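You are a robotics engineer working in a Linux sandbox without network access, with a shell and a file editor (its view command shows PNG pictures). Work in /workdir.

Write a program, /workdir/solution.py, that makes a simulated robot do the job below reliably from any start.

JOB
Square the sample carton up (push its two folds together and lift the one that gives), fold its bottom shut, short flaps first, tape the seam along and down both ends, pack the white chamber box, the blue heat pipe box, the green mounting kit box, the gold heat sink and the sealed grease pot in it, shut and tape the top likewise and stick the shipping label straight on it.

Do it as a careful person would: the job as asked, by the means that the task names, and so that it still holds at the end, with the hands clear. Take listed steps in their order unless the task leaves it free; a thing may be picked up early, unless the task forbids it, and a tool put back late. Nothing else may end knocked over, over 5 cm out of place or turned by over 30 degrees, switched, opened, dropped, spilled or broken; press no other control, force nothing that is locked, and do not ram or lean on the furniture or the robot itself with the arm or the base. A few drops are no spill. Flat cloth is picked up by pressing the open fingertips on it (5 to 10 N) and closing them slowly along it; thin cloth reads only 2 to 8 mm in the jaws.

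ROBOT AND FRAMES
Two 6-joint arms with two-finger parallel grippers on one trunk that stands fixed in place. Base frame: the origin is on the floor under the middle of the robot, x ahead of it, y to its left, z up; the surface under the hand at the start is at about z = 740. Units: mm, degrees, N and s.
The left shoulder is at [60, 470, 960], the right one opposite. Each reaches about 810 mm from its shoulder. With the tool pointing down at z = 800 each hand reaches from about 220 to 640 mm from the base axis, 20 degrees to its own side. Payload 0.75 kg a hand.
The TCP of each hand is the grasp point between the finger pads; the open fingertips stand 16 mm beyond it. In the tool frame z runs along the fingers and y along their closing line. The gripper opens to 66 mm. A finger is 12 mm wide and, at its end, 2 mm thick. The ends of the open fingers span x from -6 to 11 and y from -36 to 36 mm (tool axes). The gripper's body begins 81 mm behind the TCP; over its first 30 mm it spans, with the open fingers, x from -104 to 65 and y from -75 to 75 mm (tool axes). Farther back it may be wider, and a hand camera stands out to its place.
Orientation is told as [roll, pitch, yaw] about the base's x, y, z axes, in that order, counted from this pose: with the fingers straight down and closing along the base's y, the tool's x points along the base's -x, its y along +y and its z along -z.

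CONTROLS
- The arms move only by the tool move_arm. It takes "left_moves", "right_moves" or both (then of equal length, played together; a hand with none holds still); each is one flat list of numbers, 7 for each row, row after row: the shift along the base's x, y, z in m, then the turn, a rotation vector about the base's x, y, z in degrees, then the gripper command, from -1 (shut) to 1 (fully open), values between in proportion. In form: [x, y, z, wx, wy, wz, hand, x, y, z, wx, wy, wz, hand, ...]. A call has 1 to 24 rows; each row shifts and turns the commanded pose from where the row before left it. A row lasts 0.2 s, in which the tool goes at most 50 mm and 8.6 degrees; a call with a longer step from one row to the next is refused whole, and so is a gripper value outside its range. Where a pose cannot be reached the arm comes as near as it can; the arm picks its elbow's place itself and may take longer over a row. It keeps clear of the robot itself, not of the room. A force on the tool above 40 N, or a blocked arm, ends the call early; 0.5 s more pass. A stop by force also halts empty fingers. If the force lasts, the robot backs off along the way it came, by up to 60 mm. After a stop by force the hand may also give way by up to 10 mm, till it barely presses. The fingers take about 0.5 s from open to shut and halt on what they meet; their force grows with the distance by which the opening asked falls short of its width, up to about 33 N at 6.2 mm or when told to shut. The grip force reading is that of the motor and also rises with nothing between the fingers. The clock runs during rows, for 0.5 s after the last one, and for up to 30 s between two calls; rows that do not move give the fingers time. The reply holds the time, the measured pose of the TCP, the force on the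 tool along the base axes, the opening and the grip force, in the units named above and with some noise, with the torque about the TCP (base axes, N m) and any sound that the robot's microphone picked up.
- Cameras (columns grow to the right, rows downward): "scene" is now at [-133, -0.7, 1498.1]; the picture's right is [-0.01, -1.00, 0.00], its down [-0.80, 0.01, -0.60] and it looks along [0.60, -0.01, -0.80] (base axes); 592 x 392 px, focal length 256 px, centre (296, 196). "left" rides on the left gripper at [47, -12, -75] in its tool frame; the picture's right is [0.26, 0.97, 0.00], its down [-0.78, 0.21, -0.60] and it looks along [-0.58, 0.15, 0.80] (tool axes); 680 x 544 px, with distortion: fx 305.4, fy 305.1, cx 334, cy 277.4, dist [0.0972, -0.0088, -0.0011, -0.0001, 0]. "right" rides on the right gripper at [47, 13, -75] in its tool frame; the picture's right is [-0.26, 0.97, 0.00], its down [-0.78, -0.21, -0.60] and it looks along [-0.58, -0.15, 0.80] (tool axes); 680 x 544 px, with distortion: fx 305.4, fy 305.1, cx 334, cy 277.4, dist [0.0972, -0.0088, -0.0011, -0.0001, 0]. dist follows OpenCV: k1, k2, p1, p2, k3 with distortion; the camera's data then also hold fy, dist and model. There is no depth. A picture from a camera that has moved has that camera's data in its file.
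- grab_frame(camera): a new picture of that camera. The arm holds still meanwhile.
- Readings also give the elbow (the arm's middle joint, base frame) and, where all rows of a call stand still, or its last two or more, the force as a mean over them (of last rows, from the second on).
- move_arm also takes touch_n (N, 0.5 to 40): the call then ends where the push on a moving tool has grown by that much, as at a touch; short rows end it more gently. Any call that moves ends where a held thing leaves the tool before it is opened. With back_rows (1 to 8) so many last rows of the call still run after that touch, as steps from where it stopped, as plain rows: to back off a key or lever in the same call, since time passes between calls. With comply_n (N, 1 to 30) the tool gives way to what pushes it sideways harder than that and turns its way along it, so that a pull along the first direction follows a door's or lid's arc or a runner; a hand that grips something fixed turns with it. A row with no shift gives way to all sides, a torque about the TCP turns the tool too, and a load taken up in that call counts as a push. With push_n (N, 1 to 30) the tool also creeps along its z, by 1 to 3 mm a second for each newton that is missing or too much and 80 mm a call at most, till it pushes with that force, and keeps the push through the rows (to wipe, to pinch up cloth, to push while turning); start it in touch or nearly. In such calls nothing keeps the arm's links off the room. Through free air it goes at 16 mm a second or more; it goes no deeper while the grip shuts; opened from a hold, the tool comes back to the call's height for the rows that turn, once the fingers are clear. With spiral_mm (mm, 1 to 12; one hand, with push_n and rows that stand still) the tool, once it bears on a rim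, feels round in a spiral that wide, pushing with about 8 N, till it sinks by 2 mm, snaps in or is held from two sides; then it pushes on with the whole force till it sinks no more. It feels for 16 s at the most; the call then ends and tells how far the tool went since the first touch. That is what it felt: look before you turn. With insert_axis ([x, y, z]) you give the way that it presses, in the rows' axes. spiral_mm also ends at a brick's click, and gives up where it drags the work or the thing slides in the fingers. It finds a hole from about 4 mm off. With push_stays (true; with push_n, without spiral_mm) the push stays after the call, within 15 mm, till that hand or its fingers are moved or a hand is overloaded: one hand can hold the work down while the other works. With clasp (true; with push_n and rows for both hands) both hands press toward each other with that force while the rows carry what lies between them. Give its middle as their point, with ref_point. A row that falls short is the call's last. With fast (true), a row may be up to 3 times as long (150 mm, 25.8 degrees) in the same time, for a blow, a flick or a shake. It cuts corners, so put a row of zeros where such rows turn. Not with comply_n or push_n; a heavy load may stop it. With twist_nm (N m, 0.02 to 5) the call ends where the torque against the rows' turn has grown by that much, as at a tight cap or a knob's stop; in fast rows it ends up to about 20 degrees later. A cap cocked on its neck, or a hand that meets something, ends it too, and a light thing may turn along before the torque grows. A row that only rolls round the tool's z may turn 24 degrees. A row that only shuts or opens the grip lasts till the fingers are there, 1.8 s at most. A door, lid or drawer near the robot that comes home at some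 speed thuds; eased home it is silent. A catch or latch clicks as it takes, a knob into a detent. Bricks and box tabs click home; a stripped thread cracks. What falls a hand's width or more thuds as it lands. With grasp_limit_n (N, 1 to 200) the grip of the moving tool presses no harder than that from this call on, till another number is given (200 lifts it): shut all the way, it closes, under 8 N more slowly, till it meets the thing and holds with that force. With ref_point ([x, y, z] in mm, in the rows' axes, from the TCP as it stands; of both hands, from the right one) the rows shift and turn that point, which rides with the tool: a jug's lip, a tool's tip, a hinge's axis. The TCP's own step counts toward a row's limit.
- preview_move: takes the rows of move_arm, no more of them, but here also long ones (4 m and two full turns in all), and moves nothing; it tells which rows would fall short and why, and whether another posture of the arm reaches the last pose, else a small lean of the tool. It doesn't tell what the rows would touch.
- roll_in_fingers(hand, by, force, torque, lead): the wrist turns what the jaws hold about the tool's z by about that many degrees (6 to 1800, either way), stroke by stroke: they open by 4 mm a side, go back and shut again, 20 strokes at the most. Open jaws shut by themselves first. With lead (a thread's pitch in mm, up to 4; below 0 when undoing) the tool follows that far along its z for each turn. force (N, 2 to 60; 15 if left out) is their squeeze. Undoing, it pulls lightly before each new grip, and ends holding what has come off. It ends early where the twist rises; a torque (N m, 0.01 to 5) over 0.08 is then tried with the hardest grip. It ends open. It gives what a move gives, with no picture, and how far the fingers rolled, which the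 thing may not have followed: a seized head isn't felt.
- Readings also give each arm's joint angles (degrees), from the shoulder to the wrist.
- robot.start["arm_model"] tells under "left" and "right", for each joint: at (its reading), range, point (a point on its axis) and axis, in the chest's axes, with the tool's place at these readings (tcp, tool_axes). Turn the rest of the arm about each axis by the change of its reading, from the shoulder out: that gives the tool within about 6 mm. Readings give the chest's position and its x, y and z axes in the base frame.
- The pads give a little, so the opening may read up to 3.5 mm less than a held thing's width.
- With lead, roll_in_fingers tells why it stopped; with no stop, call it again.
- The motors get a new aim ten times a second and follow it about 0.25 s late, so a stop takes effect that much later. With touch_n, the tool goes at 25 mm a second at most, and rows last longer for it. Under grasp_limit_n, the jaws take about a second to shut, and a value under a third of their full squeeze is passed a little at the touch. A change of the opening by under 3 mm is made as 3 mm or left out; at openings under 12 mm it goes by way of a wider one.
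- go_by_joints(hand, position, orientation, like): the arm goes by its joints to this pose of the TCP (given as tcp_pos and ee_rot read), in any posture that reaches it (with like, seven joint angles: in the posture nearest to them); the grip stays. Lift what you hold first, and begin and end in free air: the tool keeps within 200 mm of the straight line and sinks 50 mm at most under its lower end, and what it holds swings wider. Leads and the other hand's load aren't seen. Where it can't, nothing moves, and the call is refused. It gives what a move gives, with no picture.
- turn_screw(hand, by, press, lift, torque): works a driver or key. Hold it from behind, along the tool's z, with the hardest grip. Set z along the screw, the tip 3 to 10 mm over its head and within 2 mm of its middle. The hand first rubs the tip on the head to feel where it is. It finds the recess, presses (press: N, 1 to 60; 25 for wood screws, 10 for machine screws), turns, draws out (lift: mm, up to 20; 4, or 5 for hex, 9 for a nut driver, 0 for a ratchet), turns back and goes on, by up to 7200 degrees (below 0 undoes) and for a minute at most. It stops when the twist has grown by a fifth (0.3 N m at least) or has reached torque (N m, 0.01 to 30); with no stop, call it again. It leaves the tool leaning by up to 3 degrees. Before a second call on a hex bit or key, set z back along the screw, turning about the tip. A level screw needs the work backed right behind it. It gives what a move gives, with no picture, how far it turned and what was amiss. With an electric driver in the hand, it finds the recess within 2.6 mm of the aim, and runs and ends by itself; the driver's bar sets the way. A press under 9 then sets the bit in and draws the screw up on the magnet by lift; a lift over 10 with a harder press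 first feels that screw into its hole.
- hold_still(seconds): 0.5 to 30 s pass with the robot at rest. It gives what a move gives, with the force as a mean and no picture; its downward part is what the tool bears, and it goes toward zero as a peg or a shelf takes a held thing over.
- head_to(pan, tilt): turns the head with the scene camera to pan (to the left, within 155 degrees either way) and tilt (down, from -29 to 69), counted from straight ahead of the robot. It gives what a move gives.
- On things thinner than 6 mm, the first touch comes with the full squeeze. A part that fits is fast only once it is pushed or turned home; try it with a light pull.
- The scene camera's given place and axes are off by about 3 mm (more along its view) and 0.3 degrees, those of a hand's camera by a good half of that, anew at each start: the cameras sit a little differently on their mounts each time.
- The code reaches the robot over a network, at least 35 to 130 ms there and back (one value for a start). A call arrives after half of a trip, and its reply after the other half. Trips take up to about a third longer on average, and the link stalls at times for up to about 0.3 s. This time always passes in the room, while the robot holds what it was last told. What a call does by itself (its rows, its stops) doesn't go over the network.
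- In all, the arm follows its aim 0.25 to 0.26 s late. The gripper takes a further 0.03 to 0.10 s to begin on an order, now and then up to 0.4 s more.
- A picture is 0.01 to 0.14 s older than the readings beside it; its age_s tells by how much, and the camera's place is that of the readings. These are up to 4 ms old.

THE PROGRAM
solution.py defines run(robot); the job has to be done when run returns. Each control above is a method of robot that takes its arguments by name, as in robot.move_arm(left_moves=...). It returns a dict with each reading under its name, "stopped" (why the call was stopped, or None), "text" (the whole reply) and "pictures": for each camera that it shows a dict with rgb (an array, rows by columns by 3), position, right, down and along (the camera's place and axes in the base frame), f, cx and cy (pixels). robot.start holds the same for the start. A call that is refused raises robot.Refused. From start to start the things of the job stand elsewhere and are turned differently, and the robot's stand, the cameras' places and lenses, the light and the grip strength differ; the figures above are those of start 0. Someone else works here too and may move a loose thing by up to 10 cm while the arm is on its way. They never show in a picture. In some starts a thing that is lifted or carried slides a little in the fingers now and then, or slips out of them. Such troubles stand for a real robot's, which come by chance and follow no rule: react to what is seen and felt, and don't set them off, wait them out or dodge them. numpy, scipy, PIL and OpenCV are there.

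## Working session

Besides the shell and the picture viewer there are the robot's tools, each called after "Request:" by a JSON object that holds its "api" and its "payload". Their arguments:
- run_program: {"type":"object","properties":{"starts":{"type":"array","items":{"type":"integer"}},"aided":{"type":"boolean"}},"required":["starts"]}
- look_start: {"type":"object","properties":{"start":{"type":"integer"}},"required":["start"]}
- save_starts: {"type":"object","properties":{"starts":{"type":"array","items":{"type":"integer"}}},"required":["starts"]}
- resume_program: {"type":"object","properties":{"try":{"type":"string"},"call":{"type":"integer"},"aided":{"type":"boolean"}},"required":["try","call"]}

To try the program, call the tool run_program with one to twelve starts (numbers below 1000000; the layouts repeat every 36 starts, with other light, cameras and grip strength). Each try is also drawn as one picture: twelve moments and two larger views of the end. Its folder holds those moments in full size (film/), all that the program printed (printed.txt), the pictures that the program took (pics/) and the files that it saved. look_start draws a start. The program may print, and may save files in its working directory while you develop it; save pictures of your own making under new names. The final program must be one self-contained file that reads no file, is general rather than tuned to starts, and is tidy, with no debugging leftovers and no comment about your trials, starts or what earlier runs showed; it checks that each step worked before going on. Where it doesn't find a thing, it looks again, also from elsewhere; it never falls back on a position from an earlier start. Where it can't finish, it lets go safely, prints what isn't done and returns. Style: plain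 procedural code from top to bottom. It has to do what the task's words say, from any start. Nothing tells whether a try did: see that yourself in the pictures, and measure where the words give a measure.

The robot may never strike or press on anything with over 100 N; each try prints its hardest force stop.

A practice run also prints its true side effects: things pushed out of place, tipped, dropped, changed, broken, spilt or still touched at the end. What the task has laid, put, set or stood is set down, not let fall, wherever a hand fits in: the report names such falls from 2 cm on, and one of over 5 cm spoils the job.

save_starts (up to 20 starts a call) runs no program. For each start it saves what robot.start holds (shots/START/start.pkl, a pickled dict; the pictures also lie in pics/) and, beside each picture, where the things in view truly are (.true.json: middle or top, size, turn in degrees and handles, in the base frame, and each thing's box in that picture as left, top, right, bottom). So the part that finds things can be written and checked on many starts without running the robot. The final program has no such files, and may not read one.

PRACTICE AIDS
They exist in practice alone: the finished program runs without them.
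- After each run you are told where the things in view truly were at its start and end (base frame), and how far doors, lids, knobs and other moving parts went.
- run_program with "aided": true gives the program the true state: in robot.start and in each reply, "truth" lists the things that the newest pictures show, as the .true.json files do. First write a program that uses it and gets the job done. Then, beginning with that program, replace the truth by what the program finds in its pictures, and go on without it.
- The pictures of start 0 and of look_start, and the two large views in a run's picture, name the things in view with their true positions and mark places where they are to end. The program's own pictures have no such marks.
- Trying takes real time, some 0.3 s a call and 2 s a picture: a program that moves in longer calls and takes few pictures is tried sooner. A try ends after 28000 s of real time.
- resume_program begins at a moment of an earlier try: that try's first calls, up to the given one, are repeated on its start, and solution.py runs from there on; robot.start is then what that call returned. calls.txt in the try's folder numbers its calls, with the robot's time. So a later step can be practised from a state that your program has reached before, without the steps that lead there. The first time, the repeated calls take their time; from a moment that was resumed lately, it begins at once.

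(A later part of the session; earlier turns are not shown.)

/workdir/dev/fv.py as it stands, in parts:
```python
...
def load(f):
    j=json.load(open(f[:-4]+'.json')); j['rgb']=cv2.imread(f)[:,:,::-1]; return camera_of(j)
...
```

```bash
cd /workdir; python3 -c "
import json
d=json.load(open('shots/3/pics/000_scene.true.json'))
for t in d['things']: print({k:v for k,v in t.items() if k!='box'})
import pickle
s=pickle.load(open('shots/3/start.pkl','rb')); print([k for k in s])
"; cat dev/dry.py; cat dev/mk.sh; ls runs | tail -5; ls runs/026_start108
```

```text
{'name': 'sample carton', 'centre': [392.0, 21.0, 742.0], 'size': [240.0, 101.0, 4.0], 'yaw': -77.0, 'tilt': 0, 'foot_top_z': [740.0, 743.0]}
{'name': 'white chamber box', 'centre': [340.0, 269.0, 754.0], 'size': [100.0, 56.0, 28.0], 'yaw': -87.0, 'tilt': 0, 'foot_top_z': [740.0, 768.0]}
{'name': 'sample carton inside', 'top': [348.0, 11.0, 828.0], 'size': [228.0, 158.0], 'yaw': -77.0}
{'name': 'blue heat pipe box', 'centre': [562.0, 331.0, 753.0], 'size': [170.0, 34.0, 26.0], 'yaw': 173.0, 'tilt': 0, 'foot_top_z': [740.0, 766.0]}
{'name': 'green mounting kit box', 'centre': [344.0, 384.0, 755.0], 'size': [70.0, 45.0, 30.0], 'yaw': 21.0, 'tilt': 0, 'foot_top_z': [740.0, 770.0]}
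{'name': 'gold heat sink', 'centre': [592.0, 235.0, 755.0], 'size': [70.0, 50.0, 30.0], 'yaw': 132.0, 'tilt': 0, 'foot_top_z': [740.0, 770.0]}
{'name': 'sealed grease pot', 'centre': [492.0, 418.0, 757.0], 'size': [43.0, 43.0, 34.0], 'yaw': 88.0, 'tilt': 0, 'foot_top_z': [740.0, 774.0]}
{'name': 'shipping label', 'centre': [738.0, -257.0, 815.0], 'size': [76.0, 114.0, 0.0], 'yaw': -119.0, 'tilt': 0, 'foot_top_z': [814.0, 816.0]}
{'name': 'sample carton left bottom flap', 'centre': [296.0, 35.0, 749.0], 'handles': [[269.0, 0.0, 750.0]], 'moves': 'turns', 'axis': [0.23, -0.97, 0.03], 'pivot': [338.0, 45.0, 749.0], 'now': 0.0, 'shut_open': [90.0, 0.0]}
{'name': 'sample carton front bottom flap', 'centre': [301.0, -1.0, 742.0], 'handles': [[258.0, 29.0, 742.0]], 'moves': 'turns', 'axis': [-0.23, 0.97, 0.0], 'pivot': [343.0, 10.0, 742.0], 'now': 0.0, 'shut_open': [90.0, 0.0]}
{'name': 'sample carton back bottom flap', 'centre': [340.0, -166.0, 752.0], 'handles': [[315.0, -212.0, 752.0]], 'moves': 'turns', 'axis': [0.23, -0.97, 0.0], 'pivot': [382.0, -156.0, 752.0], 'now': 0.0, 'shut_open': [90.0, 0.0]}
{'name': 'sample carton left wall', 'centre': [384.0, 56.0, 749.0], 'moves': 'turns', 'axis': [-0.97, -0.23, 0.0], 'pivot': [403.0, -27.0, 750.0], 'now': 2.0, 'shut_open': [90.0, 0.0]}
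{'name': 'sample carton left top flap', 'centre': [471.0, 77.0, 749.0], 'handles': [[505.0, 85.0, 749.0]], 'moves': 'turns', 'axis': [-0.23, 0.97, -0.03], 'pivot': [429.0, 66.0, 749.0], 'now': 0.0, 'shut_open': [90.0, 0.0]}
{'name': 'sample carton back wall', 'centre': [431.0, -144.0, 752.0], 'moves': 'turns', 'axis': [-0.97, -0.23, 0.0], 'pivot': [459.0, -261.0, 750.0], 'now': 178.0, 'shut_open': [90.0, 0.0]}
{'name': 'sample carton front top flap', 'centre': [483.0, 43.0, 742.0], 'handles': [[517.0, 51.0, 742.0]], 'moves': 'turns', 'axis': [0.23, -0.97, 0.0], 'pivot': [441.0, 33.0, 742.0], 'now': 0.0, 'shut_open': [90.0, 0.0]}
{'name': 'sample carton back top flap', 'centre': [523.0, -122.0, 752.0], 'handles': [[556.0, -114.0, 752.0]], 'moves': 'turns', 'axis': [-0.23, 0.97, 0.0], 'pivot': [481.0, -132.0, 752.0], 'now': 0.0, 'shut_open': [90.0, 0.0]}
['stopped', 'text', 'time_s', 'left_tcp_pos', 'left_ee_rot', 'left_force', 'left_ft_torque', 'left_width', 'left_finger_force', 'left_joint angles', 'left_elbow', 'right_tcp_pos', 'right_ee_rot', 'right_force', 'right_ft_torque', 'right_width', 'right_finger_force', 'right_joint angles', 'right_elbow', 'chest position', 'chest axes', 'head pan, tilt', 'pictures', 'arm_model']
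"""dry run: exec solution pieces with a kinematic stand-in; reports joint trouble and collisions"""
import sys,os,json
exec(open('/workdir/dev/dv.py').read()); exec(open('/workdir/dev/nav.py').read())
def lib(*fs):
    for f in fs: exec(open(f'/workdir/dev/{f}.py').read(),globals())
def things_of(T):
    T={n.replace('sealed grease pot','pot'):t for n,t in T.items()}
    B={}
    for n,t in T.items():
        if 'size' in t and 'carton' not in n:
            if 'label' in n: B['feeder']=[(A(*t['centre'])+Rz(t['yaw'])@A(0,14,-38),Rz(t['yaw']),A(60,72,38))]
            else: B[n.split()[0]]=[(A(*t['centre']),Rz(t['yaw']),A(*t['size'])/2)]
    B['leaflet']=[(A(760,0,873),Ry(20),A(12,300,150))]
    return B
def layout(st):
    T=truth(st); l=T['sample carton left wall']; yaw=T['sample carton inside']['yaw']
    return np.r_[A(*l['centre'][:2])+120*(Rz(yaw)@A(1,0,0))[:2],yaw],things_of(T)
TRACE=[]
def play(paths,pace=0,**o):
    n=max(len(p) for p in paths.values())
    for i in range(n):
        for h,p in paths.items():
            q,j=p[min(i,len(p)-1)]; S['goal'][h]=q
            if j is not None: S['jaw'][h]=j
        TRACE.append((S.get('tag'),dict(S['goal']),dict(S['jaw']),dict(S['things']),dict(S['held'])))
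    return True
def jump(h,q): return play({h:[(q,None)]})
def pose(h): return goal(h)
def dry_begin(things={}):
    TRACE.clear(); S.update(offset={h:np.zeros(6) for h in HANDS},jaw={h:66 for h in HANDS},goal=dict(PARKED),trim={h:np.zeros(3) for h in HANDS},load={h:(0,0) for h in HANDS},tag='',things=dict(things),held={h:np.zeros((0,4)) for h in HANDS})
def report(but=(),fingers=False):
    tags=[]
    for x in TRACE:
        if x[0] not in tags: tags.append(x[0])
    for t in tags:
        idx=[i for i,x in enumerate(TRACE) if x[0]==t]; o=f'{t:10s} n{len(idx)}'; S['held']=TRACE[idx[-1]][4]; Qs={}
        for h in HANDS:
            Q=Qs[h]=np.array([TRACE[i][1][h] for i in ([idx[0]-1] if idx[0] else [])+idx]); B={**ROOM,**TRACE[idx[-1]][3]}
            m=sorted((clearance(h,Q,b,TRACE[idx[-1]][2][h],fingers).min(),n) for n,b in B.items() if n not in but)
            o+=f" | {h[0]} {Q[-1].round().astype(int).tolist()} q5>{np.abs(Q[:,4]).min():.0f} q3>{Q[:,2].min():.0f} dq{np.abs(np.diff(Q,axis=0)).max() if len(Q)>1 else 0:.0f} {m[0][1]} {m[0][0]:.0f} {m[1][1]} {m[1][0]:.0f}".replace(', ',' ')
        print(o,f"gap {arms_gap(*(balls(h,Qs[h],TRACE[idx[-1]][2][h]) for h in HANDS)).min():.0f}")
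def width(h): return 0
def st(t): pass
def checkpoint(n): pass
#!/bin/bash
cd /workdir/dev; cat dog.py kin.py vis.py mot.py nav.py "${@:1:$#-1}" devx.py "${@: -1}" > ../solution.py; python3 -m py_compile ../solution.py
024_start108
025_start0
025_start36
025_start72
026_start108
calls.pkl
calls.txt
ck_over.pkl
film
film.png
log.txt
pics
printed.txt
solution.py
```

```bash
cd /workdir; cat dev/sq.py dev/tp.py
```

```text
def cs(a): return np.cos(np.radians(a)), np.sin(np.radians(a))
def tag(t): S['tag'] = t
def track(pace=49.5, **poses):
    if not play({h: through(h, p) for h, p in poses.items()}, pace): raise Trouble('a move was stopped: ' + str(S['reply']['stopped']))
def shifted(g, v, jaw=None): return g[0] + v, g[1], g[2] if jaw is None and len(g) > 2 else jaw
def backed(g, by, jaw=None): return shifted(g, -by * g[1][:, 2], jaw)
def at_tip(tip, R, jaw, x=2.5, y=0): return tip - R @ A(x, y, 16), R, jaw
def leaning(out, tilt, jaw_line=None):
    """A hand that points down and leans towards out; without jaw_line its big camera is on the upper side."""
    z = -out * cs(tilt)[1] - UP * cs(tilt)[0]
    return frame(z, x=out - UP * 0.1) if jaw_line is None else frame(z, y=jaw_line)
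def reach(**ways):
    """Brings each hand to the first of its poses, in a wrist posture that suits all of them."""
    ends = {h: plan(h, poses)[0] for h, poses in ways.items()}
    for h, Q in ends.items():
        if Q is None: raise Trouble(f'the {h} hand cannot follow the way from {np.round(ways[h][0][0])}')
    return travel(**{h: (Q[0], ways[h][0][2]) for h, Q in ends.items()})
def dense(poses, step=30):
    out = [poses[0]]
    for b in poses[1:]: out += line(out[-1], b, rows_for(out[-1], b, step))
    return out
def open_up(flat, height=10, over=121):
    e = Rz(flat[2]) @ A(1, 0, 0); a = np.cross(UP, e); c = A(flat[0], flat[1], TABLE) - 20 * a; gap = 40
    def stop(out, z, tilt=18): return at_tip(c - (205 + out) * e + z * UP, leaning(-e, tilt), 50, -3)
    def fork(tip, tilt=25):
        R = frame(-e * cs(tilt)[1] - UP * cs(tilt)[0], x=-a)
        return at_tip(tip, R, gap, 2.5, np.sign(R[:, 1] @ e) * gap / 2)
    def beside(out, z): return fork(c + (205 + out) * e + z * UP)
    def arc(t):
        tilt = np.interp(t, (20, 60, 100, 160), (25, 40, 40, 10)); (ct, st_), (cw, sw) = cs(t), cs(max(t, 90 - tilt))
        fold = c + (35 + 170 * ct) * e + (4 + 170 * st_) * UP
        seat = CARD * (e * st_ - UP * ct) - (e * cw + UP * sw) * (gap * cs(tilt)[1] - CARD * (1 + ct)) / sw
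        return fork(fold + seat * np.interp(t, (10, 35), (0, 1)) + np.interp(t, (9, 25, 50, 70), (22, 13, 2, 0)) * unit(c - 205 * e - fold), tilt)
    tag('over'); swing(wait=1, right=beside(14, 70), left=stop(12, 70))
    go(step=20, right=beside(14, 15), left=stop(12, 18)); settle(*HANDS)
    tag('down'); go(step=7, wait=1, right=beside(14, -5), left=stop(12, 2)); felt = pose('right')[0][2] - beside(14, 0)[0][2]; st(f'table {felt:.1f}')
    c2 = felt * UP
    go(step=9, wait=1, right=beside(12, felt + height)); miss = pose('right')[0][2] - goal('right')[0][2]; st('level')
    S['trim']['right'][2] -= miss
    go(step=6, right=beside(-19, felt + height), left=stop(-5, 3)); st('touch')
    tag('lift'); track(right=[shifted(arc(t), c2) for t in (3.5, 5, 7, 9, 12)]); st('12')
    track(right=[shifted(arc(t), c2) for t in (15, 19, 24)]); st('24')
    def pressed(t): return shifted(arc(t), c2 - np.interp(t, (66, 84, 95, 120), (0, 3, 3, 0)) * UP)
    T = (30, 36, 42, 48, 54, 60, 66, 72, 78, 84, 88)
    track(right=[pressed(t) for t in T], left=[stop(np.interp(t, (30, 50, 88), (-5, -3, 1)), np.interp(t, (30, 88), (4, 13)), np.interp(t, (24, 88), (18, 44))) for t in T]); st('88')
    tag('bend'); track(left=[shifted(goal('left'), -e * u + UP * v) for u, v in ((8, 3), (18, 14), (35, 40), (60, 80), (85, 120), (110, 160), (140, 190))]); st('left off')
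    track(right=[pressed(t) for t in list(np.linspace(88, over, 10)[1:]) + [over] * S.get('dwell', 2)]); st('over')
    track(right=[shifted(arc(t), c2 + 2 * UP) for t in np.linspace(over, 104, 7)[1:]] + [shifted(arc(t), d * UP) for t, d in ((98, 6), (93, 12), (88, 24), (85, 45), (85, 80))])
def flap_frame(carton, i):
    """Middle of the hinge of the flap on wall i, with its axes: along the hinge, inward, out of the tube."""
    p, R, angle = carton; mid, B, size = carton_boards(angle, np.zeros((2, 4)))[3 * i]
    return p + R @ (mid + size[2] * UP), R @ B
def pinch(carton, i, along, lean, jaw=None, depth=11):
    """The hand that holds flap i by its free edge; lean is towards the end of the hinge that has its sign."""
    H, B = flap_frame(carton, i); side = np.sign(lean) * B[:, 0]
    return H + along * B[:, 0] + (FLAP - depth) * B[:, 2], frame(-B[:, 2] * cs(abs(lean))[0] - side * cs(abs(lean))[1], x=S.get('flip', 1) * side), jaw
def stages(keys, step=30):
    """Poses of the carton, as (middle, rotation, angle), through the given ones."""
    out = [keys[0]]
    for a, b in zip(keys, keys[1:]):
        turn = rvof(b[1] @ a[1].T); n = int(max(np.linalg.norm(b[0] - a[0]) / step, (np.linalg.norm(turn) + abs(b[2] - a[2])) / 6.5)) + 1
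        out += [(a[0] + (b[0] - a[0]) * t, rv(turn * t) @ a[1], a[2] + (b[2] - a[2]) * t) for t in np.arange(1, n + 1) / n]
    return out
def steer(keys, grips, name):
    """Takes the carton by two flaps, leads it through the key poses and lets go."""
    way = stages(keys); ways = {}
    for h, g in grips.items():
        held = [pinch(c, *g) for c in way]; out0, out1 = way[0][1][:, 2], way[-1][1][:, 2]
        ways[h] = [shifted(held[0], out0 * 42 - held[0][1][:, 2] * 15, 56)] + held + [shifted(held[-1], out1 * 48, 56)]
    tag(name + ' reach'); reach(**ways); settle(*HANDS)
    tag(name + ' grip'); go(step=15, wait=1, **{h: w[1] for h, w in ways.items()}); jaws(left=0, right=0, wait=3); st(f"gripped {width('left')} {width('right')}")
    tag(name); track(**{h: w[2:-1] + w[-2:-1] for h, w in ways.items()}); st(f"led {width('left')} {width('right')}")
    jaws(left=56, right=56, wait=3); go(step=20, **{h: w[-1] for h, w in ways.items()}); st('free')
def standing(x, y, yaw, up=0, angle=90): return A(x, y, TABLE + FLAP + HALF[0] + up), Rz(yaw), angle
def clasp(keys, grips, name, squeeze=7):
    """Takes the carton between both hands by two walls, leads it through the key poses and lets go."""
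    way = stages(keys); ways = {}; touch = {}
    for h, (n, w, lean, offset) in grips.items():
        half = np.abs(n) @ A(LONG, WIDE, 0) / 2 + CARD
        def hand(carton, off): return riding(carton, wall_hand(n, w, lean, -1, n * (half + off) + offset))
        ways[h] = [shifted(hand(way[0], 40), 70 * UP), hand(way[0], 22)] + [hand(c, -squeeze) for c in way] + [hand(way[-1], 6), hand(way[-1], 25), shifted(hand(way[-1], 45), 70 * UP)]
    tag(name + ' reach'); reach(**ways); go(wait=1, **{h: w[1] for h, w in ways.items()}); settle(*HANDS)
    tag(name + ' grip'); go(step=7, wait=1, **{h: w[2] for h, w in ways.items()}); st('clasped')
    tag(name); track(**{h: w[3:7] for h, w in ways.items()}); st('lifted'); track(**{h: w[7:-3] + w[-4:-3] for h, w in ways.items()}); st('led')
    track(**{h: dense(w[-3:]) for h, w in ways.items()}); st('free')
def stand_up(carton, place):
    p, R, angle = carton; end = standing(*place); yaw = np.degrees(np.arctan2(R[1, 0], R[0, 0]))
    keys = [(p, R, 90), (p + 40 * UP, R, 90), ((p + end[0]) / 2 * A(1, 1, 0) + 922 * UP, Rz((yaw + place[2]) / 2) @ Rx(45), 90), standing(*place, 20), standing(*place, 10), standing(*place, 4), standing(*place, -2)]
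    clasp(keys, {h: (A(SIDE[h], 0, 0), A(0, -0.9, 0.436), 6, A(0, 35, 0)) for h in HANDS}, 'stand', S.get('squeeze', 14))
def flap_tip(carton, i, angle, radius, along=0, off=0):
    H, B = flap_frame(carton, i); c, s = cs(angle)
    return H + along * B[:, 0] + radius * (B[:, 2] * c + B[:, 1] * s) + (CARD / 2 + off) * (B[:, 2] * s - B[:, 1] * c)
def rest(seconds): S['reply'] = S['robot'].hold_still(seconds=seconds)
def fold_short(carton, top=153):
    def hand(h, t, off=0):
        return at_tip(flap_tip(carton, 2 - int(SIDE[h]), t, np.interp(t, (0, 90, 120, 160), (58, 47, 47, 55)), 0, off), leaning(SIDE[h] * carton[1][:, 0], np.interp(t, (0, 80, 125, 160), (52, 40, 36, 8))), 0, np.interp(t, (35, 60), (-3, 8)))
    ways = {h: [shifted(hand(h, 0, 25), 50 * UP), hand(h, 0, 25), hand(h, 0, 8)] + [hand(h, t) for t in np.linspace(8, top, 15)] for h in HANDS}
    tag('short reach'); reach(**ways); settle(*HANDS)
    tag('short'); track(**{h: dense(w) for h, w in ways.items()}); rest(4); st('folded')
    track(**{h: [hand(h, t) for t in np.linspace(top, 75, 7)[1:]] + [backed(hand(h, 75), d) for d in (30, 70)] for h in HANDS}); st('released')
def fold_long(carton):
    a = carton[1][:, 1]
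    def hand(h, t, off=0):
        return at_tip(flap_tip(carton, 1 + int(-SIDE[h]), t, np.interp(t, (0, 90), (58, 50)), 0, off), leaning(-SIDE[h] * a, np.interp(t, (0, 90), (48, 42)) - 8 * SIDE[h]), 0, np.interp(t, (35, 60), (-3, 8)))
    ways = {h: [shifted(hand(h, 0, 25), 50 * UP), hand(h, 0, 25), hand(h, 0, 8)] + [hand(h, t) for t in (8, 19, 30, 41, 52, 63, 74, 84, 92, 97)] for h in HANDS}
    tag('long reach'); reach(**ways); settle(*HANDS)
    tag('long'); track(**{h: dense(w) for h, w in ways.items()}); rest(4); st('folded')
    track(**{h: [hand(h, t) for t in (80, 65, 50, 40)] + [backed(hand(h, 40), d) for d in (25, 50)] for h in HANDS}); st('released')
def wall_hand(n, w, lean, camera, spot):
    """Carton frame: both open fingertips on the wall at spot, whose normal is n; the fingers lean towards w."""
    R = frame(-n * cs(lean)[0] + w * cs(lean)[1], x=-camera * w - camera * n * 0.5)
    return spot - R @ A(8 if camera > 0 else -3, 0, 16), R
def riding(carton, hand, jaw=66): return carton[0] + carton[1] @ hand[0], carton[1] @ hand[1], jaw
ROLLER, GRIP = A(141, -52, 0), A(-46, -17, -6)
GUN_BALLS = np.array([(x, -17, 0, 15) for x in (-140, -115, -90, -65)] + [(33 + 30 * c, 8 + 30 * s, 0, 30) for c, s in map(cs, range(0, 360, 60))] + [(100, -30, 0, 30), (128, -42, 0, 29)], float)
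def gun_grip(gun, lean=-12, roll=0, twist=0): return gun[0] + gun[1] @ GRIP, gun[1] @ Rz(twist) @ Rx(roll) @ Ry(-lean) @ DOWN @ Rz(180), 50
def carry(h, thing, shape, kg):
    """Notes that the hand holds a thing, given as (middle, rotation) in the tool's frame."""
    S['in hand'] = thing; S['load'][h] = thing[0], kg; S['held'][h] = np.column_stack([thing[0] + shape[:, :3] @ thing[1].T, shape[:, 3]])
def holding(p, R):
    """The pose of the hand that puts the held thing at p, R."""
    T = R @ S['in hand'][1].T; return p - T @ S['in hand'][0], T, 0
CORNER = A(141, -63, -29)
def rolled(gun, by, up=0):
    """The hand that holds the gun rolled up from its side, the roller's end still on the table."""
    R = gun[1] @ Rx(by); return holding(gun[0] + gun[1] @ CORNER - R @ CORNER + up * A(0, 0.45, 1), Rz(-up / 7) @ R)
def gun_way(gun):
    grip = next(g for g in (gun_grip(gun, -10, r) + (r,) for r in range(4, 30, 2)) if all(ik('right', *backed(g, d)[:2], margin=3, sides=[-1]) is not None and ik('right', *backed(g, d)[:2], sides=[-1])[3] < 0 for d in (0, 70)))
    flat = gun_grip(gun, -10)
    return grip[:3], (flat[1].T @ (gun[0] - flat[0]), flat[1].T @ gun[1]), [(r, 0) for r in np.linspace(grip[3], 57, 8)] + [(57, z) for z in (10, 30, 60, 100, 140)]
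def take_gun(gun):
    grip, thing, way = gun_way(gun)
    tag('gun reach'); travel(right=(ik('right', *backed(grip, 70)[:2], sides=[-1]), 50)); settle('right')
    tag('gun'); go(step=15, wait=1, right=grip); brief('at gun', 'right'); jaws(right=0, wait=4); S['things'].pop('red'); brief('shut', 'right')
    carry('right', thing, GUN_BALLS, 0.1); track(14, right=[rolled(gun, *w) for w in way[:8]]); brief('rolled', 'right')
    carry('right', thing, GUN_BALLS, 0.35); track(25, right=[rolled(gun, *w) for w in way[8:]])
def put_gun(gun):
    grip, thing, way = gun_way(gun)
    tag('back reach'); travel(right=(solve('right', *rolled(gun, *way[-1])[:2]), 0))
    tag('back'); track(25, right=[rolled(gun, *w) for w in way[:7:-1]]); S['load']['right'] = thing[0], 0.1; track(14, right=[rolled(gun, *w) for w in way[7::-1]] + [(grip[0], grip[1], 0)])
    S['load']['right'], S['held']['right'] = (np.zeros(3), 0), np.zeros((0, 4)); jaws(right=50, wait=3); go(step=20, right=backed(grip, 70))
def gun_at(carton, x, z, rise, y=0):
    """The roller's middle at x, z of the carton, the handle raised by that angle from the way of the stroke."""
    p, R = carton[:2]; G = R @ np.column_stack([A(0, 0, -1), A(1, 0, 0), A(0, -1, 0)]) @ Rz(90 - rise)
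    return holding(p + R @ A(x, y, z) - G @ ROLLER, G)
TOP, END = HALF[0] + CARD / 2, (LONG + CARD) / 2
def stroke(carton):
    def far(out, down, rise=110): return gun_at(carton, END + 4 + out, TOP - down, rise)
    def top(x, rise): return gun_at(carton, x - 8, TOP + 2, rise)
    def near(out, down, rise=30): return gun_at(carton, -END - 18 - out, TOP - down, rise)
    return {'start': [far(*v) for v in ((40, 70), (20, 70), (8, 69), (-2, 63), (-11, 56), (-19, 49), (-27, 42))],
            'leg': [far(-27, z) for z in (33, 24, 16, 8)],
            'edge': [far(*v) for v in ((-27, 0), (-26, -8), (-25, -15), (-24, -21), (-24, -21), (-24, -10), (-24, -1))] + [top(96, 102), top(85, 96)],
            'along': [top(x, np.interp(x, (-END, -70, 85), (30, 42, 96))) for x in np.linspace(85, -END + 8, 15)[1:]],
            'corner': [near(*v) for v in ((-8, -3), (2, -3), (11, -2), (14, 4), (5, 7), (-5, 9), (-14, 11), (-22, 13))],
            'down': [near(-24, z, a) for z, a in ((20, 32), (27, 34))],
            'cut': [near(-20, z, a) for z, a in ((31, 40), (35, 46), (38, 52), (40, 58))],
            'off': [near(*v) for v in ((-5, 42, 56), (10, 42, 54), (25, 25, 52), (35, -25, 52))]}
def across(carton, z):
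    p, R = carton[:2]; return at_tip(p + R @ A(-75, 0, TOP + z), leaning(-R[:, 0], 25), 66, 8)
def aside(carton, z):
    p, R = carton[:2]; return at_tip(p + R @ A(0, 60, TOP + z), leaning(R[:, 1], 42), 66, 8)
def heard(): return ' '.join(l for l in S['reply']['text'].splitlines() if l.startswith('heard'))
def tape(carton):
    parts = stroke(carton); first = parts['start'][0]
    tag('hold reach'); reach(left=[across(carton, 75)]); settle('left')
    tag('hold'); go(step=12, wait=1, left=across(carton, -16)); st('held')
    tag('tape reach'); travel(right=(solve('right', *shifted(first, 50 * UP)[:2]), 0)); track(12, right=[shifted(first, -8 * UP)] + [first] * 3); measure_gun(); settle('right'); checkpoint('ready')
    tape2(carton)
def tape2(carton):
    for name, part in stroke(carton).items():
        if name == 'along':
            tag('change'); go(step=15, left=across(carton, 25)); go(left=aside(carton, 25)); go(step=12, wait=1, left=shifted(aside(carton, -20), 5 * carton[1][:, 1])); peek('changed')
        tag(name); track(11, right=part); peek(name)
    go(step=15, left=aside(carton, 10)); go(left=aside(carton, 60))
```

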